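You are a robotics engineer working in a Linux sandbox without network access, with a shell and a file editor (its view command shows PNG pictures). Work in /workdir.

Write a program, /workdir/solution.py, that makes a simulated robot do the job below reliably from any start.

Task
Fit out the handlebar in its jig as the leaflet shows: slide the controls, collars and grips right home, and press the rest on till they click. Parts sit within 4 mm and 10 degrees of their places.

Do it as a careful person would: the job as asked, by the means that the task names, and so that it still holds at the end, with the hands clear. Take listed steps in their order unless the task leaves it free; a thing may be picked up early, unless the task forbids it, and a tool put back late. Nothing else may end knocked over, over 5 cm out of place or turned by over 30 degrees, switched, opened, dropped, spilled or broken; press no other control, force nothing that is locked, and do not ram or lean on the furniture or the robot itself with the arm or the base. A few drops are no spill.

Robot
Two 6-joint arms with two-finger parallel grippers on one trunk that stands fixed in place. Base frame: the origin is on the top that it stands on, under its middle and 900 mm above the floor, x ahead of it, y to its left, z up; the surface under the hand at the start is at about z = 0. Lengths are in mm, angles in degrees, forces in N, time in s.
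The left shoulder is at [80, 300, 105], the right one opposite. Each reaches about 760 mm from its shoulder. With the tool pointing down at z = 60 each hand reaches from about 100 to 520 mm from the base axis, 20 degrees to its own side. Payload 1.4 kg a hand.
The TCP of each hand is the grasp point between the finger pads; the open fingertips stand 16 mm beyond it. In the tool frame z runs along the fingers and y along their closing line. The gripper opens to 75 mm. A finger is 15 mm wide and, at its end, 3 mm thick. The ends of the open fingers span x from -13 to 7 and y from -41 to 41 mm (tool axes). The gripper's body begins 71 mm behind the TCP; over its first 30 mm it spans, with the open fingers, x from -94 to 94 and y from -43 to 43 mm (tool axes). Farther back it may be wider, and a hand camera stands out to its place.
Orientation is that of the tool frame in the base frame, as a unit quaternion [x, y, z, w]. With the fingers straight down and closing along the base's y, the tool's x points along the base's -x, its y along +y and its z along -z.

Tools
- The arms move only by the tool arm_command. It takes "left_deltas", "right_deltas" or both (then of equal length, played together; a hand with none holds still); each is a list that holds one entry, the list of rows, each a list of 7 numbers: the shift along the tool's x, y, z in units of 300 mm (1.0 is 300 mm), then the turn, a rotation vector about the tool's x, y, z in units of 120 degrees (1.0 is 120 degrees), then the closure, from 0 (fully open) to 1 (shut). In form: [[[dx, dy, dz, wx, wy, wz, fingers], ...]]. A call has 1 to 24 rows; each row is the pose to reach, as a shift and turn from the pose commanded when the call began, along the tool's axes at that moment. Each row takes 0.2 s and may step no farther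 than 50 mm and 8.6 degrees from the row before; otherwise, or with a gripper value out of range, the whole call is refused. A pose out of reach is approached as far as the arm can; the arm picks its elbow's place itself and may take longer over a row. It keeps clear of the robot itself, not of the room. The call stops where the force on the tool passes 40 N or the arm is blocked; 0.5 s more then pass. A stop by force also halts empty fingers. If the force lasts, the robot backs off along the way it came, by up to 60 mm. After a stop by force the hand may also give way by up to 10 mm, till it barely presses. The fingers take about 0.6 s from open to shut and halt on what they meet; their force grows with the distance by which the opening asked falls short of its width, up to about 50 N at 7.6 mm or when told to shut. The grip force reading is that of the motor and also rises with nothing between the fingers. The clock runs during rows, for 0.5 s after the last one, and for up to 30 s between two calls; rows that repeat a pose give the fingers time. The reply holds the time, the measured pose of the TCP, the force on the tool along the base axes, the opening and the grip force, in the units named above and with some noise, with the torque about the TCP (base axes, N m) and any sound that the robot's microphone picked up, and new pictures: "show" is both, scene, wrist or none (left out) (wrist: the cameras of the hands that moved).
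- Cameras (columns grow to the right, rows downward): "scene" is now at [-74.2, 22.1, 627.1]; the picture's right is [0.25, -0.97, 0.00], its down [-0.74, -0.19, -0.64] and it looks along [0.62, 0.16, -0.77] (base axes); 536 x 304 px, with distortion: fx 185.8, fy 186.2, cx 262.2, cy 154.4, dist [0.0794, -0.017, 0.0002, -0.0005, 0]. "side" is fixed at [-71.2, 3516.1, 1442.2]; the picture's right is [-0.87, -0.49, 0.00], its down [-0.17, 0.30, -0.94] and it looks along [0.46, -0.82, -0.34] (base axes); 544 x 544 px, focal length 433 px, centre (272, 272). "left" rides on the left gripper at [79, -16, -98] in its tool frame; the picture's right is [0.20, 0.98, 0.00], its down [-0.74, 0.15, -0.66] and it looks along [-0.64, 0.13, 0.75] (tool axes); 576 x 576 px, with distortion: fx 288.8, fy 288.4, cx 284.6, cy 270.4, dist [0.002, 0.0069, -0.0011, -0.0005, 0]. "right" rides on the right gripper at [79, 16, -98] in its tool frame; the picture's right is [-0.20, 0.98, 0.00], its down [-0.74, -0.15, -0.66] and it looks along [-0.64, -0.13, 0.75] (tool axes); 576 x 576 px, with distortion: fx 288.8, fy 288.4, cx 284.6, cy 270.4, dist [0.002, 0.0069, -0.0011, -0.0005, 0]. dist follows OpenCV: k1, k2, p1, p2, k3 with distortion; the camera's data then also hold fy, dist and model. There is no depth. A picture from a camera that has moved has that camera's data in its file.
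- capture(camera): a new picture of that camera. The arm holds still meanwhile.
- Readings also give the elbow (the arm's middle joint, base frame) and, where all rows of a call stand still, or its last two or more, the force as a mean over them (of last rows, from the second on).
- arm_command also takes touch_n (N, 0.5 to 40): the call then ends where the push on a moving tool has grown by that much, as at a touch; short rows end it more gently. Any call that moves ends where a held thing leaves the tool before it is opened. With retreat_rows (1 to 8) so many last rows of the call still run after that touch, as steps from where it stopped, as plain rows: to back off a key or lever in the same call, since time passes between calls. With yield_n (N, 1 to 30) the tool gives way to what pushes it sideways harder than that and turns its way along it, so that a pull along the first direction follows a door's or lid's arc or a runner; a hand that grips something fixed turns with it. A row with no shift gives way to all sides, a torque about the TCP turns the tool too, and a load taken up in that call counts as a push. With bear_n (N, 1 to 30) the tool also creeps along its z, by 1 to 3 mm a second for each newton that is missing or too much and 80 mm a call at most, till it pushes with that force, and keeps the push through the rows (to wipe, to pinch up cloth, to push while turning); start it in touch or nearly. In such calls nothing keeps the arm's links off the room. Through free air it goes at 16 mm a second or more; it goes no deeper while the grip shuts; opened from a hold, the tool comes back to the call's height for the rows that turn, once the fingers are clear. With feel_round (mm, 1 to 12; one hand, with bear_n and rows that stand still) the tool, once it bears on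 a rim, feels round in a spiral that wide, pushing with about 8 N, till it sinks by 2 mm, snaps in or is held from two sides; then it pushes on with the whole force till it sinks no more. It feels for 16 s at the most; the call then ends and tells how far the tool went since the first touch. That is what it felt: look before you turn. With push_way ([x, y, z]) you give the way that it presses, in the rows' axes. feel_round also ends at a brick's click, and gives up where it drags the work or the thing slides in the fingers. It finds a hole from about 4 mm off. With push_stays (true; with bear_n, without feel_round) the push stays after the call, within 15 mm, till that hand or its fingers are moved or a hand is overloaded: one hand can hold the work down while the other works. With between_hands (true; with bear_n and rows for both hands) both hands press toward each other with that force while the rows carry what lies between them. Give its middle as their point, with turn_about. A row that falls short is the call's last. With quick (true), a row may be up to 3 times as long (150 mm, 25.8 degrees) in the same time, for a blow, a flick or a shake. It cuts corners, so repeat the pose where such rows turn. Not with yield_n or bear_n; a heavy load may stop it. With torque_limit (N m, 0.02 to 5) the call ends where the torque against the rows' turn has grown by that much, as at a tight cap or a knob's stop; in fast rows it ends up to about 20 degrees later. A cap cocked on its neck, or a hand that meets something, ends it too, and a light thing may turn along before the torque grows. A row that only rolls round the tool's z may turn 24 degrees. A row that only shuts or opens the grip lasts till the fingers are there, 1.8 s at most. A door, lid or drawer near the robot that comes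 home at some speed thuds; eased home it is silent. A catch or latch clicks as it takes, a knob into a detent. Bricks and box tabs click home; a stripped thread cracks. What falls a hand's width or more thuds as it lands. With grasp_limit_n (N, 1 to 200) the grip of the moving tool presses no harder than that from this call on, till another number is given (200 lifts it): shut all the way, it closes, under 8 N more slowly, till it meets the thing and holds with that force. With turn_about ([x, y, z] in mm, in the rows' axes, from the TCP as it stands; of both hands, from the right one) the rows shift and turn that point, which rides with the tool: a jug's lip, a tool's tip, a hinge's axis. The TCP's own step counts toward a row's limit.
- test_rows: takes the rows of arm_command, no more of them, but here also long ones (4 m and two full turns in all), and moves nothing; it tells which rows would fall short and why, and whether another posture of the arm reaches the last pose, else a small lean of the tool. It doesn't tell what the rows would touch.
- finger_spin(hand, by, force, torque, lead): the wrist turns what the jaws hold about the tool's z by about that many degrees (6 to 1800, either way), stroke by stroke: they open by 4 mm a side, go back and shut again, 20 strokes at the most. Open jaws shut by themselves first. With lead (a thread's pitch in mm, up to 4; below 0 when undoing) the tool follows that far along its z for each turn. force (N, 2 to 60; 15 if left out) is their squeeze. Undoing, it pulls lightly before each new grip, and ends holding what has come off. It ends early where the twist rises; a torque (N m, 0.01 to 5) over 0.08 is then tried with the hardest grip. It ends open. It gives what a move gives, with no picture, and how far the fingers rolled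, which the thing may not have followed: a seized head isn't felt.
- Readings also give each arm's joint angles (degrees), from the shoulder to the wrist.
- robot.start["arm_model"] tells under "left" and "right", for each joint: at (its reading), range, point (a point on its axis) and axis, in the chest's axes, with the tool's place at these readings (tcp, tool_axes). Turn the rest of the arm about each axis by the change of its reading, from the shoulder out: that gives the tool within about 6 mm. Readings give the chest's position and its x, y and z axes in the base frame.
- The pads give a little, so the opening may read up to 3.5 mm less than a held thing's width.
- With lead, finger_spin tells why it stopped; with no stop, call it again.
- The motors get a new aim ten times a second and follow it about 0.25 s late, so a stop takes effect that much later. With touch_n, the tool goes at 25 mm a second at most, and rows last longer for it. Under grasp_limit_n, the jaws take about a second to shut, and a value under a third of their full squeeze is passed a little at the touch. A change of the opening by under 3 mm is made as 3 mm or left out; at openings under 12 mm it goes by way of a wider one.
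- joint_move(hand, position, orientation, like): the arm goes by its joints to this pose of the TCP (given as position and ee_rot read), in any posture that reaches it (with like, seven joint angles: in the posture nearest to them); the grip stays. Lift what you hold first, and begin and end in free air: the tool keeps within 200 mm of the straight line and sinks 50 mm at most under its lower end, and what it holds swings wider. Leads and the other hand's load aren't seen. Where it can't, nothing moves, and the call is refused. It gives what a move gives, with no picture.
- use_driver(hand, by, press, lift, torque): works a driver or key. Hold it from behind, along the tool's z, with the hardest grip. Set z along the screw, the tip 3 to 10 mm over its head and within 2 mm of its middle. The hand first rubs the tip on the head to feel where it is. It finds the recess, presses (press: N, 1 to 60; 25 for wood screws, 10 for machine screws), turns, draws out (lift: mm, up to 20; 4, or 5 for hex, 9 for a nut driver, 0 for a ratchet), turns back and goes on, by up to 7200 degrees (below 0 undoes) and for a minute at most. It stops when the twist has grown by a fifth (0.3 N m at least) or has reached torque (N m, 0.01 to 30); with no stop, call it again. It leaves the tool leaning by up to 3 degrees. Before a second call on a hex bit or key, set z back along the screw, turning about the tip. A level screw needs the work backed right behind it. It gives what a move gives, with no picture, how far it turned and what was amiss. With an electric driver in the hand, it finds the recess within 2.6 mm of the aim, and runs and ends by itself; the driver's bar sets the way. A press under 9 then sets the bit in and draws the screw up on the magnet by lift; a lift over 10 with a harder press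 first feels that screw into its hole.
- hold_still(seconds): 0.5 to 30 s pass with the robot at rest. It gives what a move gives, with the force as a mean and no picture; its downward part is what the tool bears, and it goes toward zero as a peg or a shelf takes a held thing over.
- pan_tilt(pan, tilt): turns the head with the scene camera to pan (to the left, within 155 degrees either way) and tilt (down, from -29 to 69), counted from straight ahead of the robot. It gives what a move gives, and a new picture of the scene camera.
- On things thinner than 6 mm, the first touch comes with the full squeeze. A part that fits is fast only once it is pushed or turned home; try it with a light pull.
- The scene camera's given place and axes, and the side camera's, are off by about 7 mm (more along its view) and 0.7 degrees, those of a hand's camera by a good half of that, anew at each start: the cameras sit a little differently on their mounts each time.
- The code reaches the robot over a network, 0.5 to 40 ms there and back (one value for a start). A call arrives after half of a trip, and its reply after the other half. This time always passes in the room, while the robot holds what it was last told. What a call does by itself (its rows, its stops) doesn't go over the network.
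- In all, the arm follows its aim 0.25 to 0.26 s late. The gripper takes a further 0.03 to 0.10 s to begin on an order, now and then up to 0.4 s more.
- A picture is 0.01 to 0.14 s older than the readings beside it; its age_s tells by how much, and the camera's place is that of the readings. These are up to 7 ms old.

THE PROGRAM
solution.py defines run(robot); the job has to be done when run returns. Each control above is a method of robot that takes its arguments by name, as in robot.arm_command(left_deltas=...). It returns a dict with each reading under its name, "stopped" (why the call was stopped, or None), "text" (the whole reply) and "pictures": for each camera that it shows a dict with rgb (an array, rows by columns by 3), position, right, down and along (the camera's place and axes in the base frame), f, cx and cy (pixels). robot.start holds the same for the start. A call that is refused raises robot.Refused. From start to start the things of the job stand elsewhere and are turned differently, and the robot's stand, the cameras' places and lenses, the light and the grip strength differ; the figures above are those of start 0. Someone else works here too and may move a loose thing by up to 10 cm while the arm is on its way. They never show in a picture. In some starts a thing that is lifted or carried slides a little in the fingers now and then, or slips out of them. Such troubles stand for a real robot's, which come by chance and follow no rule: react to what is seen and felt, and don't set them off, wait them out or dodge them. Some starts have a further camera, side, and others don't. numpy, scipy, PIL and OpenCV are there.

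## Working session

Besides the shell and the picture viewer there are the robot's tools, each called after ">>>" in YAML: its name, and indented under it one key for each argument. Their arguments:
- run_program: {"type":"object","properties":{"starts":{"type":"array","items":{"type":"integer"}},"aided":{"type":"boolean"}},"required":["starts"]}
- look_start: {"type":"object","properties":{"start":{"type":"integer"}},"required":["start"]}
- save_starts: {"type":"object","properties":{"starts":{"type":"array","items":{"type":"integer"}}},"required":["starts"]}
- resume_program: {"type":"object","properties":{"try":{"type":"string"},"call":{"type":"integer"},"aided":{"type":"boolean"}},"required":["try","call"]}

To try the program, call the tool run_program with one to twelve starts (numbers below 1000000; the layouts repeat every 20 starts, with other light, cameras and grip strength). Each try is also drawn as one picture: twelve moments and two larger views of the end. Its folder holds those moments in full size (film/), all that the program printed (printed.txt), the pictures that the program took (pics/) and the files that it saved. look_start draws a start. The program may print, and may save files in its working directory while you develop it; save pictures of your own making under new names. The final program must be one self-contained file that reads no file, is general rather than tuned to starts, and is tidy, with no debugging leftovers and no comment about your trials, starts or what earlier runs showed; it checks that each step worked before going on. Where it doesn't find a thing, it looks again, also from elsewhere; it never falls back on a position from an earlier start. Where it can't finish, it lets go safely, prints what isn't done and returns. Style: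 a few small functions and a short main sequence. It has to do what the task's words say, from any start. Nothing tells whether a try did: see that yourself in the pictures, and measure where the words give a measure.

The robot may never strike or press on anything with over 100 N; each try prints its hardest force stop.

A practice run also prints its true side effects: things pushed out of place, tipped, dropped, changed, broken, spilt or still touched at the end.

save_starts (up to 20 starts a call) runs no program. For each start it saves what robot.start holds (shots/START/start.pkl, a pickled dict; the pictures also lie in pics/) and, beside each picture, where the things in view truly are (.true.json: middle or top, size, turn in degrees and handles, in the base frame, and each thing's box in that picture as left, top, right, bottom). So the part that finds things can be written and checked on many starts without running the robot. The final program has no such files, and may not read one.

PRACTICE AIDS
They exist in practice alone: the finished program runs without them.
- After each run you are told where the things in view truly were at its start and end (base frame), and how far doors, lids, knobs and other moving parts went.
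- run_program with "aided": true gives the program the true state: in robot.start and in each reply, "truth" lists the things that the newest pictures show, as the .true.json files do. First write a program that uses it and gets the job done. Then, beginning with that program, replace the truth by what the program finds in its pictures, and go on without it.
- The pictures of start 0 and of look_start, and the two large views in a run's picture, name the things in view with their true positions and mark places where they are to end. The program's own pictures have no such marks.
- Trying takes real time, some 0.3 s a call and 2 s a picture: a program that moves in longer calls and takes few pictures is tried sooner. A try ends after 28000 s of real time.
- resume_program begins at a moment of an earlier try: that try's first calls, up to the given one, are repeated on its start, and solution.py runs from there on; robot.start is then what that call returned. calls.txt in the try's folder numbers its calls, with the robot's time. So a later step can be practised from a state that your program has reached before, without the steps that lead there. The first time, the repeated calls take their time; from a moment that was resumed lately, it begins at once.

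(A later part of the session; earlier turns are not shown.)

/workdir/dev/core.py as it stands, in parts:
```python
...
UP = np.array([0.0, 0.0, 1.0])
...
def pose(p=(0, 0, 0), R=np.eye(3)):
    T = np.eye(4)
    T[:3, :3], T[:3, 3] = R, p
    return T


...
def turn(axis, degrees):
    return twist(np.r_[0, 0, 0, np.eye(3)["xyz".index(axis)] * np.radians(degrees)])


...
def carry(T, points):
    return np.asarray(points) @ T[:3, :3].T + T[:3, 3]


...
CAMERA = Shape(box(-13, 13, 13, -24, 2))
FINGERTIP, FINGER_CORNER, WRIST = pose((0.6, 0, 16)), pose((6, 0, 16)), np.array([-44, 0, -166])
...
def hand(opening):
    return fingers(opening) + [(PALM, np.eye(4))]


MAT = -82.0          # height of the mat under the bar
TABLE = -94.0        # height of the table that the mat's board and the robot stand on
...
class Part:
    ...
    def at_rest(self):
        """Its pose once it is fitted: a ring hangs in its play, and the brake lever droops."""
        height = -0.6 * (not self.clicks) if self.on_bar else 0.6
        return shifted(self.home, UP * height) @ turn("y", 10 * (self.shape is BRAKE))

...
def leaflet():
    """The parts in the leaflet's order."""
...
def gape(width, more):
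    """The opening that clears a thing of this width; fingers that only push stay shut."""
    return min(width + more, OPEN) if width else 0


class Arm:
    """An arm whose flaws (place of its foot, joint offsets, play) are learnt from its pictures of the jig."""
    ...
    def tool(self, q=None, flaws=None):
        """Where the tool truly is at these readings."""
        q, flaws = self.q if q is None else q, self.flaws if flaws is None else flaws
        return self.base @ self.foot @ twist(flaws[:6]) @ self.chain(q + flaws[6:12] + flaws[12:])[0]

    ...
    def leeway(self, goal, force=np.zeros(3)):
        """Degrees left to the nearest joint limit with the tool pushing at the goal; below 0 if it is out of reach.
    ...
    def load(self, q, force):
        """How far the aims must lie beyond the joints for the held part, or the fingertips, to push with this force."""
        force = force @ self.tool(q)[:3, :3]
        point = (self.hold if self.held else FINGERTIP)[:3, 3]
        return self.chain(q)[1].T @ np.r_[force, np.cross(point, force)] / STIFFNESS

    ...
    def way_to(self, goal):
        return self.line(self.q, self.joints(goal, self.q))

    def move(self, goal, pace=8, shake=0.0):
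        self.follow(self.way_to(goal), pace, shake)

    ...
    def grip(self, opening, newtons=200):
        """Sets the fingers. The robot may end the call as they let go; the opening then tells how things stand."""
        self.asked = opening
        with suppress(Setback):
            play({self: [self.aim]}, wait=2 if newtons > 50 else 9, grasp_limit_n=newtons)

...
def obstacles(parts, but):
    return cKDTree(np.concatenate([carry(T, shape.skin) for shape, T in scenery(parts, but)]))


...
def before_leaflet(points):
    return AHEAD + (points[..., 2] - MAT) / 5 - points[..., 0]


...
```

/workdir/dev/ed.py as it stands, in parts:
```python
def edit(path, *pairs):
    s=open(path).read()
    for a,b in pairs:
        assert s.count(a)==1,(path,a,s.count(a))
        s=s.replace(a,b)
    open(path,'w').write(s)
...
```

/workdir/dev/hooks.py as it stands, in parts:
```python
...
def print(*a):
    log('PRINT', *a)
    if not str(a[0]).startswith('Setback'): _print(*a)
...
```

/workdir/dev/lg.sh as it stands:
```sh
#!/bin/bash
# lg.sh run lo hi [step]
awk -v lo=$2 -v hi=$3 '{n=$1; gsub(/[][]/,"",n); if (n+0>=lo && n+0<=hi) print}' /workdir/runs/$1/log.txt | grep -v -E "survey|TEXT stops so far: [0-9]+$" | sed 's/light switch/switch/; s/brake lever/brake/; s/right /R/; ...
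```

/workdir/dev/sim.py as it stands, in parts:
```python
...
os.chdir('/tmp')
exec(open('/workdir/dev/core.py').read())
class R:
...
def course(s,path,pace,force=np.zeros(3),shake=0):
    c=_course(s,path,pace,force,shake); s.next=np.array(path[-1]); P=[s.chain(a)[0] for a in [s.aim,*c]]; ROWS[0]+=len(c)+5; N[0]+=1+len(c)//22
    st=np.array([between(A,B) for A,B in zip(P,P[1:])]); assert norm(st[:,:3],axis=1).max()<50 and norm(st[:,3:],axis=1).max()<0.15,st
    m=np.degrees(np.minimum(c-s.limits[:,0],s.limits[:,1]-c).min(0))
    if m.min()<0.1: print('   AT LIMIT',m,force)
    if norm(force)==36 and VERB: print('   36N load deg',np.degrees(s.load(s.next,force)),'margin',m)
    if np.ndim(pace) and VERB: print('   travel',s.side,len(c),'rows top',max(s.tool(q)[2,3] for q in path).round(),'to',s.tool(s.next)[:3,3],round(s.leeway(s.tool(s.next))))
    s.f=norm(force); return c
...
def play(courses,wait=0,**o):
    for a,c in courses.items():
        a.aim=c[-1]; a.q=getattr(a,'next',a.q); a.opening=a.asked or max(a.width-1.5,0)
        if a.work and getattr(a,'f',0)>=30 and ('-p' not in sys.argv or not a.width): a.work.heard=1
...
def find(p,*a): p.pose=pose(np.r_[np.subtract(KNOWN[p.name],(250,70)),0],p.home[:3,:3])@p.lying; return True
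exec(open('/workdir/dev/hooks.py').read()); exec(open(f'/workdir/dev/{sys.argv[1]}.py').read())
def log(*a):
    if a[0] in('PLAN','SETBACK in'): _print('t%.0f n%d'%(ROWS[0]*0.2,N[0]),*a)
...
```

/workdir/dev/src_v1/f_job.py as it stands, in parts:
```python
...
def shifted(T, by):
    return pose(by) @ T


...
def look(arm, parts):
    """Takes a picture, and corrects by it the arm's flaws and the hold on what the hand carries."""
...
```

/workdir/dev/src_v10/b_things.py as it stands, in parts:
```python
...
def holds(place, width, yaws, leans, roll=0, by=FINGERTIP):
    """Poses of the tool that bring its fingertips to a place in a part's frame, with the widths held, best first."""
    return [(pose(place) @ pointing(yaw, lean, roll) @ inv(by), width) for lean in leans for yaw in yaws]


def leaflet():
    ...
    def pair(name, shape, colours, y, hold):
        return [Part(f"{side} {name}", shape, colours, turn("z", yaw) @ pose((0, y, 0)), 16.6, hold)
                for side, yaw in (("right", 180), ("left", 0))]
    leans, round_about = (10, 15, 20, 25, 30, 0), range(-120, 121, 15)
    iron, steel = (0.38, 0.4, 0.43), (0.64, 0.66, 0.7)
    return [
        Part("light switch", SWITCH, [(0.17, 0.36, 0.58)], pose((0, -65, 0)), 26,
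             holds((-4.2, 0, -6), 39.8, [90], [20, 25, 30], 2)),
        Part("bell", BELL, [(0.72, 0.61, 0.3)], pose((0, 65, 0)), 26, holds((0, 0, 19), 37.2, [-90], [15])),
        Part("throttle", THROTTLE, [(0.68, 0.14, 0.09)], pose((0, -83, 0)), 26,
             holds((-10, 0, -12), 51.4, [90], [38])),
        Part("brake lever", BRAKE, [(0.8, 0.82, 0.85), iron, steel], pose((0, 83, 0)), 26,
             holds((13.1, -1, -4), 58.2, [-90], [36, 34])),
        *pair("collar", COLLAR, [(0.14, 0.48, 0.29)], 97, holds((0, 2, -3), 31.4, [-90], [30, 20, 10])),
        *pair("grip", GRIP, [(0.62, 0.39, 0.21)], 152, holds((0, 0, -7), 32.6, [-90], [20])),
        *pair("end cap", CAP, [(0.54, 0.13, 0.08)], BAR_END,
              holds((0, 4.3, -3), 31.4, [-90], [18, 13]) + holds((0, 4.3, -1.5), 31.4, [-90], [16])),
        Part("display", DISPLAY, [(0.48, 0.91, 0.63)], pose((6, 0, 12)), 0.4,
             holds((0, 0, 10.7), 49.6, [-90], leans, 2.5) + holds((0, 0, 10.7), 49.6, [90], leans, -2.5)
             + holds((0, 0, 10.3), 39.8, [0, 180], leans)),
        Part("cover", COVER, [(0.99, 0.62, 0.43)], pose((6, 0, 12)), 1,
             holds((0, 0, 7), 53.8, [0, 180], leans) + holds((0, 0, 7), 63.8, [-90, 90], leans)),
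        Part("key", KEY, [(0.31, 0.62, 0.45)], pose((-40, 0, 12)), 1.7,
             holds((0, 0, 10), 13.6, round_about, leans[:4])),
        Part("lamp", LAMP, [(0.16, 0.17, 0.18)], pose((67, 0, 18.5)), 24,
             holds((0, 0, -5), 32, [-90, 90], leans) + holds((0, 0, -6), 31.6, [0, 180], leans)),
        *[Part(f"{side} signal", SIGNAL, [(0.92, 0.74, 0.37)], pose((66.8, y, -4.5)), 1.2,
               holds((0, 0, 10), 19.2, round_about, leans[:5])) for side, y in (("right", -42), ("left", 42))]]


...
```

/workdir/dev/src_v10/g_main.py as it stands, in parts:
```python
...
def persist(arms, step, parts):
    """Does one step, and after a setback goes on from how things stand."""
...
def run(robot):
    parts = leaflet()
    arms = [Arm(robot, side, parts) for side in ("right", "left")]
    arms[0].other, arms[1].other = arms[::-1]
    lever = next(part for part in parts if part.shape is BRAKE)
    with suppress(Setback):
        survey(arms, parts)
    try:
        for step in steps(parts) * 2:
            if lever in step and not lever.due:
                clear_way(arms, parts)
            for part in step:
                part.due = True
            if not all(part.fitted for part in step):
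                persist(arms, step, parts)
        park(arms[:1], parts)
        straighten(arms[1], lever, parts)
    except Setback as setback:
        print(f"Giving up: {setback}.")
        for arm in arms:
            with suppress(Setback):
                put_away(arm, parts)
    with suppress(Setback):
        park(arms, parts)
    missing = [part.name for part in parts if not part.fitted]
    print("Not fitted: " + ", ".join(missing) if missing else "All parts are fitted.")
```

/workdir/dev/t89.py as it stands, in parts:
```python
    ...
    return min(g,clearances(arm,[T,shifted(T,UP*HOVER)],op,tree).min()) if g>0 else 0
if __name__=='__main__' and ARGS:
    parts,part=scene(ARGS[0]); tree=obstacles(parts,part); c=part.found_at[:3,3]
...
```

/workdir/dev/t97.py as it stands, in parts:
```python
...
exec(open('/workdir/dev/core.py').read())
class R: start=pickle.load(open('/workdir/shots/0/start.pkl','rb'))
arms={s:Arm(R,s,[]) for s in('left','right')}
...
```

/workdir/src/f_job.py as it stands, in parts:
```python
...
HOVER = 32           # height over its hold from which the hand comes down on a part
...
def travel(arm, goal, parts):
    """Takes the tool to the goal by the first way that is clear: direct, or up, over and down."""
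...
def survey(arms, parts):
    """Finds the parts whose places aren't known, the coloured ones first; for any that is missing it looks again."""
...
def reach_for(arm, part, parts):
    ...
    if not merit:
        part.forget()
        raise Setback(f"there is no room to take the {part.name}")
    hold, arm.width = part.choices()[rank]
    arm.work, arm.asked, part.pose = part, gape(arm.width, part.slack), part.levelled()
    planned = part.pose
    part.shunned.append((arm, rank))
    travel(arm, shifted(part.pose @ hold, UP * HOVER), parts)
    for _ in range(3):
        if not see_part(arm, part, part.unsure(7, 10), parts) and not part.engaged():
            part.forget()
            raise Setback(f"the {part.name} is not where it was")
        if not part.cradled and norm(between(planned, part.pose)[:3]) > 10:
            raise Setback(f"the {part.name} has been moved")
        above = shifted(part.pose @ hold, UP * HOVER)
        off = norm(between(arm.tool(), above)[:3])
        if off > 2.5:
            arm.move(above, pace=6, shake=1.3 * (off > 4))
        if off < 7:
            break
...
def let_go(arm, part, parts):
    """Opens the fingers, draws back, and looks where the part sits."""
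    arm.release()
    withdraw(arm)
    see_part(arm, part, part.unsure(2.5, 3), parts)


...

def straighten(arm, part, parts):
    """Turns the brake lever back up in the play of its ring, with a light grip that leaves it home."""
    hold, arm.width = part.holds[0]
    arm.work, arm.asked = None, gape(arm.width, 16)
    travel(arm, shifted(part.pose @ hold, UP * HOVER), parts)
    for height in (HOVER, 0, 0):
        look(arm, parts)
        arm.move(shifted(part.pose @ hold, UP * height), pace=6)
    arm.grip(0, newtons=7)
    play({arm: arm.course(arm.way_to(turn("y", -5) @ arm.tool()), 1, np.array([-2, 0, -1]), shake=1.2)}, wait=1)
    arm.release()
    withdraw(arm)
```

```bash
cd /workdir; sed -n 30,60p dev/sim.py | cut -c1-220; cat > dev/t104.py <<'E'
# clearances of candidate holds
import pickle,sys,os
exec(open('/workdir/dev/core.py').read())
np.set_printoptions(precision=1,suppress=True,linewidth=200)
KNOWN=eval(open('/workdir/dev/hooks.py').read().split('KNOWN = ')[1].split('}')[0]+'}')
class R: start=pickle.load(open('/workdir/shots/0/start.pkl','rb')); Refused=Exception
parts=leaflet(); arms={s:Arm(R,s,parts) for s in ('right','left')}
for a in arms.values(): a.base=pose((-250,-70,TABLE))
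def stage(name):
    k=[p.name for p in parts].index(name)
    for i,p in enumerate(parts):
        p.pose=p.at_rest() if i<k else pose(np.r_[np.subtract(KNOWN[p.name],(250,70)),0],p.home[:3,:3])@p.lying
    return parts[k]
def detail(arm,T,op,tree):
    out=[]
    for sh,at in hand(op)+[(CAMERA,arm.mount)]:
        P=carry(T@at,sh.skin); out.append(min(tree.query(P)[0].min(),(P[:,2]-MAT).min(),before_leaflet(P).min()))
    return np.array(out)
def show(name,side,hs,tag=''):
    p=stage(name); arm=arms[side]; tree=obstacles(parts,p)
    for hold,w in hs:
        s,e=p.pose@hold,p.home@hold
        print(name,tag,'tip',(hold@FINGERTIP)[:3,3],'lean %d'%round(np.degrees(np.arccos(-hold[2,2]))),'| pick',detail(arm,s,gape(w,p.slack),tree),'lee %.0f'%arm.leeway(s),'| home',detail(arm,e,w-1,tree),detail(arm,e,gape(w,10),tree)[:2],'lee %.0f'%arm.leeway(e,p.way*28*p.clicks))
if __name__=='__main__': exec(sys.argv[1])
E
export OMP_NUM_THREADS=1 OPENBLAS_NUM_THREADS=1; python dev/t104.py "
show('bell','left',holds((0,0,19),37.2,[-90],[15])+holds((0,0,16),37.2,[-90],[15])+holds((-4.1,0,8),45.4,[-90],[15,25])+holds((0,0,13),37.2,[-50,-130],[15]))
for z in (-4,-7,-10): show('brake lever','left',holds((13.1,-1,z),58.2,[-90],[36,34,30]))
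for n,s in (('right collar','right'),('left collar','left')):
  for y,z in ((2,-3),(2,-7),(1,-7)): show(n,s,holds((0,y,z),31.4,[-90],[30,20]))
for n,s in (('right end cap','right'),('left end cap','left')):
  for y,z in ((4.3,-3),(4.3,-7),(3.3,-7)): show(n,s,holds((0,y,z),31.4,[-90],[18,13]))
"
```

```text
def find(p,*a): p.pose=pose(np.r_[np.subtract(KNOWN[p.name],(250,70)),0],p.home[:3,:3])@p.lying; return True
exec(open('/workdir/dev/hooks.py').read()); exec(open(f'/workdir/dev/{sys.argv[1]}.py').read())
def log(*a):
    if a[0] in('PLAN','SETBACK in'): _print('t%.0f n%d'%(ROWS[0]*0.2,N[0]),*a)
t0=time.time(); experiment(R); print('sim s',ROWS[0]*0.2,'calls',N[0],'cpu',time.time()-t0)
bell  tip [ 0.  0. 19.] lean 15 | pick [17.4 40.5 23.7 78.4] lee 23 | home [13.  14.  83.9 86.6] [16.7 17.8] lee 20
bell  tip [ 0.  0. 16.] lean 15 | pick [16.8 39.5 23.1 77.8] lee 23 | home [11.2 11.9 80.9 83.6] [15.  16.1] lee 21
bell  tip [-4.1  0.   8. ] lean 15 | pick [15.2 33.7 25.6 78. ] lee 23 | home [ 7.2 14.1 72.9 75.7] [11.5 19.2] lee 23
bell  tip [-4.1  0.   8. ] lean 25 | pick [14.1 33.4 24.4 56.1] lee 24 | home [ 7.6 14.7 67.1 53.6] [11.9 19.7] lee 27
bell  tip [ 0.  0. 13.] lean 15 | pick [-9.7 28.8 -6.3 35.5] lee 24 | home [  5.8   3.5  77.7 109.4] [8.6 6.5] lee 25
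bell  tip [ 0.  0. 13.] lean 15 | pick [12.9 20.4 16.6 -9.5] lee 2 | home [ 3.   6.6 77.5 93.4] [6.  8.5] lee 12
brake lever  tip [13.1 -1.  -4. ] lean 36 | pick [20.2  0.4 29.6 49.7] lee 10 | home [23.8  1.4 46.3 19.8] [23.8  5.3] lee 28
brake lever  tip [13.1 -1.  -4. ] lean 34 | pick [20.4  0.6 27.9 54.6] lee 12 | home [23.7  1.  48.  23.3] [23.7  5.1] lee 28
brake lever  tip [13.1 -1.  -4. ] lean 30 | pick [20.9  0.8 24.7 64.2] lee 16 | home [23.4  0.4 49.8 31.1] [23.4  4.4] lee 28
brake lever  tip [13.1 -1.  -7. ] lean 36 | pick [17.2  0.3 27.1 46.7] lee 10 | home [23.3  0.6 43.3 17.3] [23.3  5.1] lee 29
brake lever  tip [13.1 -1.  -7. ] lean 34 | pick [17.4  0.2 25.4 51.6] lee 12 | home [23.2  0.7 45.  20.8] [23.2  4.9] lee 28
brake lever  tip [13.1 -1.  -7. ] lean 30 | pick [17.9  0.5 22.1 61.2] lee 16 | home [22.8  0.2 47.2 28.2] [22.8  4.4] lee 28
brake lever  tip [ 13.1  -1.  -10. ] lean 36 | pick [14.2  0.3 24.7 43.7] lee 10 | home [23.   0.8 40.3 15. ] [23.   5.1] lee 29
brake lever  tip [ 13.1  -1.  -10. ] lean 34 | pick [14.4  0.7 22.9 48.6] lee 12 | home [22.8  0.7 42.1 18.2] [22.8  4.8] lee 28
brake lever  tip [ 13.1  -1.  -10. ] lean 30 | pick [14.9  0.7 19.5 58.2] lee 16 | home [22.2  0.6 44.7 25.4] [22.2  3.9] lee 28
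right collar  tip [ 0.  2. -3.] lean 30 | pick [12.5 12.5 44.8 59. ] lee 32 | home [ 2.1  1.4 52.4 37.1] [6.4 5.6] lee 25
right collar  tip [ 0.  2. -3.] lean 20 | pick [13.2 13.2 28.3 76.5] lee 31 | home [ 1.   0.8 59.3 54.7] [6.  5.5] lee 23
right collar  tip [ 0.  2. -7.] lean 30 | pick [ 8.5  8.5 41.  55. ] lee 32 | home [ 0.7  1.4 48.4 33.5] [3.6 5.5] lee 26
right collar  tip [ 0.  2. -7.] lean 20 | pick [ 9.2  9.2 24.5 73.3] lee 32 | home [ 0.8  0.3 55.3 50.7] [2.7 5.2] lee 23
right collar  tip [ 0.  1. -7.] lean 30 | pick [ 8.5  8.5 40.8 55. ] lee 32 | home [ 0.9  1.1 48.4 33.1] [3.1 5.3] lee 25
right collar  tip [ 0.  1. -7.] lean 20 | pick [ 9.2  9.2 24.2 73.1] lee 32 | home [ 1.   0.6 55.3 50.6] [2.1 5.2] lee 23
left collar  tip [ 0.  2. -3.] lean 30 | pick [12.5 12.5 26.7 55.8] lee 6 | home [ 1.9  1.6 52.4 40.3] [3.5 5.5] lee 27
left collar  tip [ 0.  2. -3.] lean 20 | pick [ 5.3 13.2 16.  78.8] lee 18 | home [ 0.8  0.7 53.3 56.1] [2.5 5.2] lee 24
left collar  tip [ 0.  2. -7.] lean 30 | pick [ 8.5  8.5 23.3 51.8] lee 6 | home [ 1.   1.  48.4 37.3] [2.8 5.2] lee 28
left collar  tip [ 0.  2. -7.] lean 20 | pick [ 5.5  9.2 12.2 74.8] lee 18 | home [ 0.8  0.6 49.5 52.3] [1.2 5.1] lee 25
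left collar  tip [ 0.  1. -7.] lean 30 | pick [ 8.5  8.5 22.8 51.8] lee 6 | home [ 1.   0.5 48.4 36.7] [2.1 5. ] lee 28
left collar  tip [ 0.  1. -7.] lean 20 | pick [ 5.6  9.2 11.9 74.8] lee 18 | home [ 0.3  1.  49.2 52. ] [1.  5.1] lee 26
right end cap  tip [ 0.   4.3 -3. ] lean 18 | pick [13.3  8.7 57.2 84. ] lee 31 | home [  3.    3.6  64.  130.3] [6.7 7. ] lee 26
right end cap  tip [ 0.   4.3 -3. ] lean 13 | pick [13.4  8.7 46.6 93.6] lee 31 | home [  2.    2.9  62.5 129.4] [6.1 6.4] lee 24
right end cap  tip [ 0.   4.3 -7. ] lean 18 | pick [ 9.3  7.9 55.4 80. ] lee 32 | home [  1.9   1.9  60.2 128.3] [5.8 6.2] lee 27
right end cap  tip [ 0.   4.3 -7. ] lean 13 | pick [ 9.4  8.  44.9 89.6] lee 32 | home [  0.9   1.2  58.7 127. ] [5.3 5.8] lee 24
right end cap  tip [ 0.   3.3 -7. ] lean 18 | pick [ 9.3  7.9 54.5 80. ] lee 32 | home [  1.3   1.8  59.9 127.4] [5.4 5.6] lee 27
right end cap  tip [ 0.   3.3 -7. ] lean 13 | pick [ 9.4  8.  44.  89.6] lee 32 | home [  0.2   1.4  58.4 126.2] [5.2 5.2] lee 24
left end cap  tip [ 0.   4.3 -3. ] lean 18 | pick [13.3 13.3 29.6 83.2] lee 5 | home [  3.    3.6  64.  139.7] [6.7 7. ] lee 13
left end cap  tip [ 0.   4.3 -3. ] lean 13 | pick [13.4 13.4 19.  93.8] lee 10 | home [  2.    2.9  62.5 138.8] [6.1 6.4] lee 14
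left end cap  tip [ 0.   4.3 -7. ] lean 18 | pick [ 9.3  9.3 27.1 79.2] lee 5 | home [  1.9   1.9  60.2 137.7] [5.8 6.2] lee 14
left end cap  tip [ 0.   4.3 -7. ] lean 13 | pick [ 9.4  9.4 16.5 89.8] lee 10 | home [  0.9   1.2  58.7 136.4] [5.3 5.8] lee 15
left end cap  tip [ 0.   3.3 -7. ] lean 18 | pick [ 9.3  9.3 26.4 79.2] lee 5 | home [  1.3   1.8  59.9 136.8] [5.4 5.6] lee 14
left end cap  tip [ 0.   3.3 -7. ] lean 13 | pick [ 9.4  9.4 15.7 89.8] lee 10 | home [  0.2   1.4  58.4 135.6] [5.2 5.2] lee 15
```

```bash
cd /workdir; python - <<'E'
exec(open('/workdir/dev/ed.py').read())
edit('src/b_things.py',("holds((0, 0, 19), 37.2, [-90], [15])","holds((0, 0, 16.8), 37.2, [-90], [15])"),
("holds((13.1, -1, -4), 58.2, [-90], [36, 34])","holds((13.3, -0.6, -7.5), 58.8, [-90], [36, 34])"),
("holds((0, 2, -3), 31.4, [-90], [30, 20, 10])","holds((0, 2.3, -6.5), 31.4, [-90], [30, 20, 10])"),
("holds((0, 4.3, -3), 31.4, [-90], [18, 13]) + holds((0, 4.3, -1.5), 31.4, [-90], [16])","holds((0, 4.3, -6.5), 31.4, [-90], [18, 13]) + holds((0, 4.3, -3), 31.4, [-90], [16])"),
("holds((0, 0, 10), 19.2, round_about, leans[:5])","holds((0, 0, 8.5), 19.2, round_about, leans[:5])"))
s=open('src/f_job.py').read()
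s=s[:s.index('def straighten')]+'''def straighten(arm, part, parts):
    """Turns the drooping brake lever up in the play of its ring and lets it down wedged. Returns its tilt then."""
    hold, arm.width = part.holds[0]
    arm.work, arm.asked, goal = None, gape(arm.width, 16), part.at_rest() @ hold
    travel(arm, shifted(goal, UP * HOVER), parts)
    for height in (HOVER, 0, 0):
        look(arm, parts)
        arm.move(shifted(goal, UP * height), pace=6)
    arm.grip(0, newtons=7)
    start = arm.tool()
    for angle, push, shake in ((-8, 2, 1.2), (0, 3, 0)):
        play({arm: arm.course(arm.way_to(turn("y", angle) @ start), 1, np.array([push, 0, -1]), shake)}, wait=1)
    let_go(arm, part, parts)
    return np.degrees(np.arccos(part.pose[2, 2]))
'''
open('src/f_job.py','w').write(s)
edit('src/g_main.py',("""        straighten(arms[1], lever, parts)
""","""        for _ in range(3):
            if straighten(arms[1], lever, parts) < 9.4:
                break
"""))
E
cat > dev/br.py <<'E'
def experiment(robot):
    parts = leaflet()
    arms = [Arm(robot, side, parts) for side in ("right", "left")]
    arms[0].other, arms[1].other = arms[::-1]
    with suppress(Setback):
        survey(arms, parts)
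    by = {p.name: p for p in parts}
    for name in ('bell', 'brake lever', 'left collar'):
        by[name].due = True
        try: persist(arms, [by[name]], parts)
        except Setback: return
    arm, part = arms[1], by['brake lever']
    H = [part.holds, holds((13.1, -1, -4), 58.2, [-90], [36, 34])]
    for k in (0, 1, 0, 0):
        part.holds = H[k]
        seen = straighten(arm, part, parts)
        tr = [t for t in LAST['r'].get('truth') or [] if 'brake' in t['name']] or [dict(tilt=-1, centre=0, size=0, yaw=0)]
        log('STATE', k, 'true', tr[0]['tilt'], tr[0]['centre'], tr[0]['yaw'], 'seen %.1f' % seen)
E
./mk.sh br; export OMP_NUM_THREADS=1 OPENBLAS_NUM_THREADS=1; timeout 500 python dev/sim.py br 0 2>&1 | tail -5; tail -3 /tmp/log.txt | cut -c1-200
```

```text
t41 n24 PLAN bell left t None lean 15 yaw [-90, -90] 37.2 merit 0.68 
t84 n50 PLAN brake lever left t None lean 34 yaw [-90, -90] 58.8 merit 0.00 
t125 n75 PLAN left collar left t None lean 30 yaw [-90, -90] 31.4 merit 0.04 
sim s 262.2 calls 155 cpu 4.099195718765259
```

>>> run_program:
  starts: [135,139,74,47,129]
  aided: true

```text
start 135: the program ran to its end; ended at 823 s after 412 calls; force stops 0; side effects: handlebar kit is still touched; picture: runs/030_start135/film.png
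truly, at the start (base frame, mm): brass bell middle [374.0, 212.0, 42.0], turned -90.0 degrees; hand brake lever middle [309.0, 340.0, 33.0], turned -90.0 degrees; light switch middle [381.0, 102.0, 35.0], turned -90.0 degrees; thumb throttle middle [310.0, -200.0, 33.0], turned -90.0 degrees; grip collar middle [240.0, 308.0, 28.0], turned 162.0 degrees; ribbed grip middle [382.0, 358.0, 28.0], turned 180.0 degrees; grip collar middle [240.0, -204.0, 28.0], turned -5.0 degrees; ribbed grip middle [382.0, -254.0, 28.0], turned -180.0 degrees; bar end cap middle [240.0, 356.0, 28.0], turned 174.0 degrees; bar end cap middle [240.0, -252.0, 28.0], turned 174.0 degrees; speed display middle [378.0, 158.0, 19.0], turned -90.0 degrees; display cover middle [308.0, -276.0, 21.0], turned -90.0 degrees; power key middle [360.0, -174.0, 20.0], turned -90.0 degrees; front lamp middle [379.0, 267.0, 32.0], turned -90.0 degrees; turn signal middle [336.0, -142.0, 24.0], turned -90.0 degrees; turn signal middle [388.0, -142.0, 24.0], turned -90.0 degrees
truly, at the end (base frame, mm): brass bell middle [245.0, 135.0, 98.0], turned -89.0 degrees; hand brake lever middle [266.0, 202.0, 87.0], turned -89.0 degrees; light switch middle [381.0, 102.0, 35.0], turned -90.0 degrees; thumb throttle middle [310.0, -200.0, 33.0], turned -90.0 degrees; grip collar middle [240.0, 308.0, 28.0], turned 180.0 degrees; ribbed grip middle [382.0, 358.0, 29.0], turned 179.0 degrees; grip collar middle [240.0, -204.0, 28.0], turned 0.0 degrees; ribbed grip middle [382.0, -254.0, 29.0], turned -180.0 degrees; bar end cap middle [240.0, 356.0, 28.0], turned 175.0 degrees; bar end cap middle [240.0, -252.0, 28.0], turned 4.0 degrees; speed display middle [378.0, 158.0, 19.0], turned -90.0 degrees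; display cover middle [308.0, -276.0, 21.0], turned -90.0 degrees; power key middle [360.0, -174.0, 20.0], turned -90.0 degrees; front lamp middle [378.0, 267.0, 32.0], turned -90.0 degrees; turn signal middle [336.0, -142.0, 24.0], turned -90.0 degrees; turn signal middle [388.0, -142.0, 24.0], turned -90.0 degrees

start 139: the program ran to its end; ended at 878 s after 435 calls; force stops 0; side effects: none; picture: runs/030_start139/film.png
truly, at the start (base frame, mm): brass bell middle [374.0, 212.0, 42.0], turned -90.0 degrees; hand brake lever middle [309.0, 340.0, 33.0], turned -90.0 degrees; light switch middle [381.0, 102.0, 35.0], turned -90.0 degrees; thumb throttle middle [310.0, -200.0, 33.0], turned -90.0 degrees; grip collar middle [240.0, 308.0, 28.0], turned 162.0 degrees; ribbed grip middle [382.0, 358.0, 28.0], turned 180.0 degrees; grip collar middle [240.0, -204.0, 28.0], turned -5.0 degrees; ribbed grip middle [382.0, -254.0, 28.0], turned -180.0 degrees; bar end cap middle [240.0, 356.0, 28.0], turned 174.0 degrees; bar end cap middle [240.0, -252.0, 28.0], turned 174.0 degrees; speed display middle [378.0, 158.0, 19.0], turned -90.0 degrees; display cover middle [308.0, -276.0, 21.0], turned -90.0 degrees; power key middle [360.0, -174.0, 20.0], turned -90.0 degrees; front lamp middle [379.0, 267.0, 32.0], turned -90.0 degrees; turn signal middle [336.0, -142.0, 24.0], turned -90.0 degrees; turn signal middle [388.0, -142.0, 24.0], turned -90.0 degrees
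truly, at the end (base frame, mm): brass bell middle [247.0, 134.0, 98.0], turned -91.0 degrees; hand brake lever middle [268.0, 204.0, 87.0], turned -89.0 degrees; light switch middle [382.0, 101.0, 35.0], turned -90.0 degrees; thumb throttle middle [310.0, -201.0, 33.0], turned -90.0 degrees; grip collar middle [251.0, 171.0, 93.0], turned -5.0 degrees; ribbed grip middle [382.0, 357.0, 29.0], turned 0.0 degrees; grip collar middle [240.0, -205.0, 28.0], turned 0.0 degrees; ribbed grip middle [382.0, -254.0, 29.0], turned -180.0 degrees; bar end cap middle [240.0, 355.0, 28.0], turned 178.0 degrees; bar end cap middle [240.0, -253.0, 28.0], turned 1.0 degrees; speed display middle [378.0, 157.0, 19.0], turned -90.0 degrees; display cover middle [308.0, -277.0, 21.0], turned -90.0 degrees; power key middle [360.0, -175.0, 20.0], turned -90.0 degrees; front lamp middle [379.0, 266.0, 32.0], turned -90.0 degrees; turn signal middle [336.0, -143.0, 24.0], turned -90.0 degrees; turn signal middle [388.0, -143.0, 24.0], turned -90.0 degrees

start 74: the program ran to its end; ended at 367 s after 174 calls; force stops 0; side effects: none; picture: runs/030_start74/film.png
truly, at the start (base frame, mm): brass bell middle [374.0, 212.0, 42.0], turned -90.0 degrees; hand brake lever middle [309.0, 340.0, 33.0], turned -90.0 degrees; light switch middle [381.0, 102.0, 35.0], turned -90.0 degrees; thumb throttle middle [310.0, -200.0, 33.0], turned -90.0 degrees; grip collar middle [240.0, 308.0, 28.0], turned 162.0 degrees; ribbed grip middle [382.0, 358.0, 28.0], turned 180.0 degrees; grip collar middle [240.0, -204.0, 28.0], turned -5.0 degrees; ribbed grip middle [382.0, -254.0, 28.0], turned -180.0 degrees; bar end cap middle [240.0, 356.0, 28.0], turned 174.0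 degrees; bar end cap middle [240.0, -252.0, 28.0], turned 174.0 degrees; speed display middle [378.0, 158.0, 19.0], turned -90.0 degrees; display cover middle [308.0, -276.0, 21.0], turned -90.0 degrees; power key middle [360.0, -174.0, 20.0], turned -90.0 degrees; front lamp middle [379.0, 267.0, 32.0], turned -90.0 degrees; turn signal middle [336.0, -142.0, 24.0], turned -90.0 degrees; turn signal middle [388.0, -142.0, 24.0], turned -90.0 degrees
truly, at the end (base frame, mm): brass bell middle [247.0, 135.0, 98.0], turned -91.0 degrees; hand brake lever middle [268.0, 203.0, 87.0], turned -89.0 degrees; light switch middle [382.0, 102.0, 35.0], turned -90.0 degrees; thumb throttle middle [310.0, -200.0, 33.0], turned -90.0 degrees; grip collar middle [252.0, 169.0, 93.0], turned 164.0 degrees; ribbed grip middle [382.0, 358.0, 29.0], turned 180.0 degrees; grip collar middle [240.0, -204.0, 28.0], turned 0.0 degrees; ribbed grip middle [382.0, -254.0, 28.0], turned -180.0 degrees; bar end cap middle [240.0, 356.0, 28.0], turned 178.0 degrees; bar end cap middle [240.0, -252.0, 28.0], turned 2.0 degrees; speed display middle [378.0, 158.0, 19.0], turned -90.0 degrees; display cover middle [308.0, -276.0, 21.0], turned -90.0 degrees; power key middle [360.0, -174.0, 20.0], turned -90.0 degrees; front lamp middle [379.0, 267.0, 32.0], turned -90.0 degrees; turn signal middle [336.0, -142.0, 24.0], turned -90.0 degrees; turn signal middle [388.0, -142.0, 24.0], turned -90.0 degrees

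start 47: the program ran to its end; ended at 637 s after 315 calls; force stops 0; side effects: none; picture: runs/030_start47/film.png
truly, at the start (base frame, mm): brass bell middle [374.0, 212.0, 42.0], turned -90.0 degrees; hand brake lever middle [309.0, 340.0, 33.0], turned -90.0 degrees; light switch middle [381.0, 102.0, 35.0], turned -90.0 degrees; thumb throttle middle [310.0, -200.0, 33.0], turned -90.0 degrees; grip collar middle [240.0, 308.0, 28.0], turned 162.0 degrees; ribbed grip middle [382.0, 358.0, 28.0], turned 180.0 degrees; ribbed grip middle [382.0, -254.0, 28.0], turned -180.0 degrees; bar end cap middle [240.0, 356.0, 28.0], turned 174.0 degrees; speed display middle [378.0, 158.0, 19.0], turned -90.0 degrees; display cover middle [308.0, -276.0, 21.0], turned -90.0 degrees; power key middle [360.0, -174.0, 20.0], turned -90.0 degrees; front lamp middle [379.0, 267.0, 32.0], turned -90.0 degrees; turn signal middle [336.0, -142.0, 24.0], turned -90.0 degrees; turn signal middle [388.0, -142.0, 24.0], turned -90.0 degrees; crimp press sliding table middle [540.0, -360.0, 38.0], slid to 120.0 (shut 0.0, open 120.0); wheel hub bearing middle [320.0, -470.0, 41.0], slid to 0.0 (shut 0.0, open 7.0)
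truly, at the end (base frame, mm): brass bell middle [247.0, 135.0, 98.0], turned -91.0 degrees; hand brake lever middle [268.0, 205.0, 87.0], turned -89.0 degrees; light switch middle [382.0, 102.0, 35.0], turned -90.0 degrees; thumb throttle middle [310.0, -200.0, 33.0], turned -90.0 degrees; grip collar middle [251.0, 172.0, 93.0], turned -9.0 degrees; ribbed grip middle [382.0, 358.0, 29.0], turned 180.0 degrees; grip collar middle [240.0, -204.0, 28.0], turned 0.0 degrees; ribbed grip middle [382.0, -254.0, 29.0], turned -180.0 degrees; bar end cap middle [240.0, -252.0, 28.0], turned 2.0 degrees; speed display middle [378.0, 158.0, 19.0], turned -90.0 degrees; display cover middle [308.0, -276.0, 21.0], turned -90.0 degrees; power key middle [360.0, -174.0, 20.0], turned -90.0 degrees; turn signal middle [336.0, -142.0, 24.0], turned -90.0 degrees; turn signal middle [388.0, -142.0, 24.0], turned -90.0 degrees; bare handlebar middle [265.0, 70.0, 68.0], turned -91.0 degrees; handlebar kit board middle [304.0, 52.0, 31.0], turned -90.0 degrees
truly, parts that move: crimp press sliding table slides from 0 (shut) to 120 (open) mm: 120 at the start, 120 to 120 on the way, 120 at the end; wheel hub bearing slides from 0 (shut) to 7 (open) mm: 0 at the start, 0 to 0 on the way, 0 at the end

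start 129: the program ran to its end; ended at 915 s after 452 calls; force stops 0; side effects: handlebar kit is still touched; picture: runs/030_start129/film.png
truly, at the start (base frame, mm): brass bell middle [374.0, 212.0, 42.0], turned -90.0 degrees; hand brake lever middle [309.0, 340.0, 33.0], turned -90.0 degrees; light switch middle [381.0, 102.0, 35.0], turned -90.0 degrees; thumb throttle middle [310.0, -200.0, 33.0], turned -90.0 degrees; grip collar middle [240.0, 308.0, 28.0], turned 162.0 degrees; ribbed grip middle [382.0, 358.0, 28.0], turned 180.0 degrees; grip collar middle [240.0, -204.0, 28.0], turned -5.0 degrees; ribbed grip middle [382.0, -254.0, 28.0], turned -180.0 degrees; bar end cap middle [240.0, 356.0, 28.0], turned 174.0 degrees; bar end cap middle [240.0, -252.0, 28.0], turned 174.0 degrees; speed display middle [378.0, 158.0, 19.0], turned -90.0 degrees; display cover middle [308.0, -276.0, 21.0], turned -90.0 degrees; power key middle [360.0, -174.0, 20.0], turned -90.0 degrees; front lamp middle [379.0, 267.0, 32.0], turned -90.0 degrees; turn signal middle [336.0, -142.0, 24.0], turned -90.0 degrees; turn signal middle [388.0, -142.0, 24.0], turned -90.0 degrees
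truly, at the end (base frame, mm): brass bell middle [246.0, 135.0, 98.0], turned -89.0 degrees; hand brake lever middle [267.0, 201.0, 86.0], turned -90.0 degrees; light switch middle [382.0, 102.0, 35.0], turned -90.0 degrees; thumb throttle middle [310.0, -200.0, 33.0], turned -90.0 degrees; grip collar middle [240.0, 308.0, 28.0], turned 180.0 degrees; ribbed grip middle [382.0, 358.0, 29.0], turned 180.0 degrees; grip collar middle [240.0, -204.0, 28.0], turned 0.0 degrees; ribbed grip middle [382.0, -254.0, 29.0], turned -180.0 degrees; bar end cap middle [240.0, 356.0, 28.0], turned 179.0 degrees; bar end cap middle [240.0, -252.0, 28.0], turned 2.0 degrees; speed display middle [378.0, 158.0, 19.0], turned -90.0 degrees; display cover middle [308.0, -276.0, 21.0], turned -90.0 degrees; power key middle [360.0, -174.0, 20.0], turned -90.0 degrees; front lamp middle [379.0, 267.0, 32.0], turned -90.0 degrees; turn signal middle [336.0, -142.0, 24.0], turned -90.0 degrees; turn signal middle [388.0, -142.0, 24.0], turned -90.0 degrees
```

```bash
cd /workdir; for s in 135 139 74 47 129; do echo == $s; grep -E "PRINT|STATE|left the tool|PLAN" runs/030_start$s/log.txt | sed 's/  */ /g' | cut -c1-120 | awk '{k=$0; sub(/^\[[0-9]+\]/,"",k); sub(/ t [0-9.]+/,"",k); if(!(k in s)){s[k]=1; print}}' | head -16; done
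```

```text
== 135
[24] PLAN bell left t 46.9 lean 15 yaw [-90, -90] 37.2 merit 0.30 
[30] PRINT Setback: the fingers missed the bell.
[52] PLAN bell left t 129.7 lean 15 yaw [-88, -90] 37.2 merit 0.04 
[80] PLAN brake lever left t 188.7 lean 36 yaw [-90, -90] 58.8 merit 0.00 
[106] PLAN left collar left t 240.1 lean 30 yaw [-90, -90] 31.4 merit 0.09 
[112] PRINT Setback: the fingers missed the left collar.
[134] PLAN left collar left t 294.0 lean 20 yaw [-91, -90] 31.4 merit 0.02 
[161] PLAN left collar left t 345.1 lean 30 yaw [-90, -90] 31.4 merit 0.01 
[189] PLAN left collar left t 398.7 lean 20 yaw [-90, -90] 31.4 merit 0.00 
[216] PLAN left collar left t 449.7 lean 30 yaw [-91, -90] 31.4 merit 0.00 
[243] PLAN left collar left t 501.1 lean 20 yaw [-92, -90] 31.4 merit 0.00 
[270] PLAN left collar left t 552.3 lean 10 yaw [-93, -90] 31.4 merit 0.00 
[326] PLAN left collar left t 657.9 lean 20 yaw [-91, -90] 31.4 merit 0.00 
== 139
[24] PLAN bell left t 47.0 lean 15 yaw [-86, -90] 37.2 merit 0.62 
[58] PLAN brake lever left t 147.4 lean 34 yaw [-90, -90] 58.8 merit 0.00 
[94] PLAN left collar left t 222.8 lean 30 yaw [-89, -90] 31.4 merit 0.02 
[100] PRINT Setback: the fingers missed the left collar.
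[122] PLAN left collar left t 274.3 lean 20 yaw [-91, -90] 31.4 merit 0.02 
[149] PLAN left collar left t 326.7 lean 20 yaw [-94, -90] 31.4 merit 0.00 
[176] PLAN left collar left t 378.3 lean 30 yaw [-91, -90] 31.4 merit 0.00 
[203] PLAN left collar left t 430.1 lean 20 yaw [-90, -90] 31.4 merit 0.00 
[319] PLAN left collar left t 650.2 lean 10 yaw [-91, -90] 31.4 merit 0.00 
[349] PRINT Setback: the left collar is not home.
[352] PLAN left collar left t 713.8 lean 10 yaw [-90, -90] 31.4 merit 0.00 
[387] STATE 0 true 8 [268.0, 202.0, 87.0] -89.0 seen 8.7
[403] STATE 1 true 8 [268.0, 203.0, 87.0] -89.0 seen 6.7
[419] STATE 0 true 6 [267.0, 204.0, 87.0] -88.0 seen 6.7
[435] STATE 0 true 8 [268.0, 204.0, 87.0] -89.0 seen 9.1
== 74
[24] PLAN bell left t 47.0 lean 15 yaw [-90, -90] 37.2 merit 0.69 
[50] PLAN brake lever left t 126.3 lean 34 yaw [-91, -90] 58.8 merit 0.01 
[82] PLAN left collar left t 189.6 lean 20 yaw [-93, -90] 31.4 merit 0.01 
[126] STATE 0 true 8 [268.0, 201.0, 87.0] -89.0 seen 10.0
[142] STATE 1 true 6 [267.0, 202.0, 87.0] -88.0 seen 10.0
[158] STATE 0 true 8 [268.0, 202.0, 87.0] -89.0 seen 6.9
[174] STATE 0 true 8 [268.0, 203.0, 87.0] -89.0 seen 6.9
== 47
[24] PLAN bell left t 47.8 lean 15 yaw [-89, -90] 37.2 merit 0.71 
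[50] PLAN brake lever left t 127.5 lean 36 yaw [-90, -90] 58.8 merit 0.00 
[78] PLAN left collar left t 181.4 lean 30 yaw [-92, -90] 31.4 merit 0.03 
[87] PRINT Setback: the fingers missed the left collar.
[109] PLAN left collar left t 239.3 lean 20 yaw [-90, -90] 31.4 merit 0.02 
[138] PLAN left collar left t 293.4 lean 30 yaw [-91, -90] 31.4 merit 0.01 
[166] PLAN left collar left t 346.8 lean 20 yaw [-91, -90] 31.4 merit 0.00 
[194] PLAN left collar left t 400.2 lean 30 yaw [-91, -90] 31.4 merit 0.00 
[267] STATE 0 true 8 [268.0, 202.0, 87.0] -89.0 seen 4.8
[283] STATE 1 true 8 [268.0, 203.0, 86.0] -89.0 seen 4.8
[299] STATE 0 true 8 [268.0, 205.0, 87.0] -89.0 seen 4.8
[315] STATE 0 true 8 [268.0, 205.0, 87.0] -89.0 seen 8.5
== 129
[24] PLAN bell left t 47.9 lean 15 yaw [-88, -90] 37.2 merit 0.70 
[30] PRINT Setback: the fingers missed the bell.
[52] PLAN bell left t 130.5 lean 15 yaw [-94, -90] 37.2 merit 0.09 
[80] PLAN bell left t 189.4 lean 15 yaw [-89, -90] 37.2 merit 0.01 
[108] PLAN brake lever left t 248.2 lean 34 yaw [-90, -90] 58.8 merit 0.01 
[144] PLAN left collar left t 321.8 lean 30 yaw [-89, -90] 31.4 merit 0.06 
[150] PRINT Setback: the fingers missed the left collar.
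[172] PLAN left collar left t 376.8 lean 20 yaw [-89, -90] 31.4 merit 0.03 
[200] PLAN left collar left t 430.9 lean 20 yaw [-91, -90] 31.4 merit 0.00 
[227] PLAN left collar left t 482.3 lean 30 yaw [-91, -90] 31.4 merit 0.00 
[254] PLAN left collar left t 534.3 lean 30 yaw [-89, -90] 31.4 merit 0.00 
[281] PLAN left collar left t 586.3 lean 20 yaw [-89, -90] 31.4 merit 0.00 
[364] PLAN left collar left t 745.3 lean 10 yaw [-91, -90] 31.4 merit 0.00 
[391] PLAN left collar left t 797.6 lean 10 yaw [-93, -90] 31.4 merit 0.00 
```

```bash
cd /workdir; for a in "135 24 31" "135 106 113" "129 24 31" "129 52 58" "139 319 352" "74 82 90"; do set -- $a; echo == $a; W=165 dev/lg.sh 030_start$1 $2 $3 | grep -v -E "TEXT joint F|>>|SETBACK" | head -12; done; python - <<'E'
import pickle
for s,c in ((135,30),(135,112),(129,30),(129,150),(139,100),(47,87)):
    r=pickle.load(open(f'/workdir/runs/030_start{s}/rec.pkl','rb'))['rec'][c-1][2]; print(s,c,r['left_opening'],r['left_force'])
E
python dev/rp.py /tmp/a.png 0.85 2 030_start135:108 030_start135:111 2>&1 | tail -2
```

```text
== 135 24 31
[24] found switch [-0.3 -0.1] -1
[24] found bell [-0.8 0.6] 0
[24] found throttle [-2.7 0.8] -1
[24] found Rcollar [-1.1 0.6] 0
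[24] found Lcollar [-1. 0.] 0
[24] found Rgrip [-0.9 1. ] 0
[24] found Lgrip [0.6 0.8] 0
[24] found Rend cap [-1.3 1.5] 2
[24] found Lend cap [-1.3 -0.2] 1
[24] found display [-2.4 0.3] -1
[24] found cover [-0.5 1. ] 0
[24] found key [-1.2 0.9] 0
== 135 106 113
[106] seen brake q j70 47 rel [-0. -1.2 0.2 -1.3 10.8 0.7] tcp [4.4 17.2 45.8] f [-1.1 -0.9 -2. ] op 69.1 d [0.6 2.6 -2.8] -89 t 8
[106] PLAN Lcollar left t 240.1 lean 30 [-90, -90] 31.4 merit 0.09 
[108] seen Lcollar q j60 j60 76 rel [-8.2 141.4 -65. 0.2 0. 0. ] tcp [-3.6 7.2 40.6] f [1.4 -0.1 1.7] op 47.0 d [-1.8 -0.4 -1. ] 0 t 90
[111] seen Lcollar q j58 j55 87 rel [-9.6 141.3 -65.3 -0. 0. -0. ] tcp [0.2 9. 7.6] f [0.2 1.6 1. ] op 47.0 d [-0.4 -0.3 -0.7] 0 t 90
[112] PRINT Setback: the fingers missed the Lcollar.
== 129 24 31
[24] found switch [-1.9 0.9] -1
[24] found bell [-1.8 0.7] 2
[24] found throttle [-0.9 -0.6] -1
[24] found Rcollar [-1.1 -1.1] -1
[24] found Lcollar [-1.7 -0.3] 1
[24] found Rgrip [-1.1 0.2] 1
[24] found Lgrip [-4.8 1.5] -1
[24] found Rend cap [-1.3 -0.1] 1
[24] found Lend cap [-1.3 -0.3] 1
[24] found display [-2.1 0.2] 0
[24] found cover [-0.4 -0.2] 0
[24] found key [-0.3 -0.6] 0
== 129 52 58
[52] found bell [-1.7 1.5] -4
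[52] PLAN bell Lt 130.5 lean 15 [-94, -90] 37.2 merit 0.09 
[54] seen bell q j72 65 rel [127.7 77. -56.4 0.1 -0. 0.3] tcp [-3.1 4.7 63. ] f [-2.3 0.5 -1.6] op 53.3 d [0.5 -0. -0.1] -91 t 0
[57] seen bell q 69 rel [128. 78.4 -57.1 -0.4 -0. 0.2] tcp [-1.4 2.8 32.3] f [-0.6 0.9 0.9] op 53.3 d [0.1 -1.6 0.7] -91 t 0
[58] PRINT Setback: the fingers missed the bell.
== 139 319 352
[319] found Lcollar [1.3 -0.5] -1
[319] PLAN Lcollar left t 650.2 lean 10 [-91, -90] 31.4 merit 0.00 
[321] seen Lcollar q 75 rel [-7.7 140.2 -65.5 0.2 0. -1.2] tcp [0.4 5.3 40.5] f [0.7 0.4 1.6] op 47.9 d [-2.3 0.8 -0.5] -180 t 90
[323] seen Lcollar q 67 rel [-8.1 140.6 -65.7 0.1 -0. 0.2] tcp [1.7 3.8 9.9] f [-0.6 0.6 1.5] op 47.9 d [-1.9 0.4 -0.3] -180 t 90
[326] held Lcollar q 78 82 rel [-6.4 141.5 -34.4 1.6 -0.1 0.5] tcp [-0.3 4. 10.1] f [0.6 -0.3 -2.5] op 30.8 d [-1.6 -0.5 -0.7] -175 t 90
[328] held Lcollar q j57 j56 81 81 rel [0.6 135.8 -0.7 0.6 0.3 0.1] tcp [-0.4 4.1 10.2] f [-1.1 1.3 -1. ] op 30.4 d [-3.6 0.2 0.6] 99 t 91
[330] held Lcollar q j57 j60 80 80 rel [1. 121.3 -0.5 0.2 -0.4 -0.4] tcp [-0.4 4. 10.4] f [0.8 1.2 0.9] op 30.4 d [-3. 1.7 1.5] 116 t 92
[333] held Lcollar q j61 j58 83 84 rel [0.2 102.1 -1.6 -1.9 0. -0.7] tcp [-0.4 4.2 10.3] f [-0.2 -0.1 -1.3] op 30.4 d [-3.2 0.9 1.6] 97 t 94
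[335] held Lcollar q j64 j66 79 80 rel [0.2 47.2 -0.6 -1.5 0.3 -0.3] tcp [-0.4 4.3 10.3] f [-1.8 1.8 -3.3] op 30.4 d [-1.2 0.8 0.6] 93 t 94
[338] held Lcollar q j66 82 85 rel [0.4 3.2 -0.7 -0.2 0.5 0.8] tcp [-0.4 4.3 10.2] f [1.4 6.3 -0.4] op 30.4 d [-0.3 0.8 1.7] 115 t 91
[340] held Lcollar q j58 j65 79 85 rel [0.3 2.9 -0.8 -0.2 0.4 0.8] tcp [-0.4 4.2 10.1] f [1.4 7.2 0.8] op 30.8 d [-0.3 1.1 2.8] 159 t 90
[342] held Lcollar q j62 j65 80 80 rel [0.3 2.4 -0.8 -0.3 0.1 0.7] tcp [-0.4 4.1 10.1] f [0.6 10.6 0.6] op 30.8 d [-0.3 1.6 2.8] -167 t 90
== 74 82 90
[82] seen brake q j74 71 rel [0.5 0.7 0.9 -0.2 11.7 -0.2] tcp [2.6 14.1 51.3] f [-0.3 0.2 -1.3] op 68.7 d [-0.3 -0.2 -4.5] -90 t 10
[82] PLAN Lcollar left t 189.6 lean 20 [-93, -90] 31.4 merit 0.01 
[84] seen Lcollar q j69 70 rel [-8.7 141.3 -65.3 -0. -0. -0. ] tcp [-0.5 4. 40.6] f [0.5 0.6 1.1] op 47.7 d [-1.3 -0.3 -0.7] 175 t 90
[87] seen Lcollar q 74 rel [-9. 143.1 -65. 0.1 0. -0.1] tcp [1.4 4.4 8.3] f [0.6 -0.4 1.1] op 47.7 d [-1. -2.1 -1. ] 175 t 90
[89] seen Lcollar q 72 rel [-10.3 143. -64.7 -0. 0. 0.1] tcp [2.3 6. 8.5] f [-0.8 -0.7 -1.4] op 47.7 d [0.3 -2. -1.3] 175 t 90
135 30 45.4 [-1.2, 0.7, 8.1]
135 112 33.8 [-0.7, 0.2, 4.7]
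129 30 45.4 [0.1, 0.1, 7.2]
129 150 33.8 [0.4, 2.2, 4.5]
139 100 33.9 [1.3, 0.5, 3.3]
47 87 34.0 [0.6, 0.3, -0.7]
```

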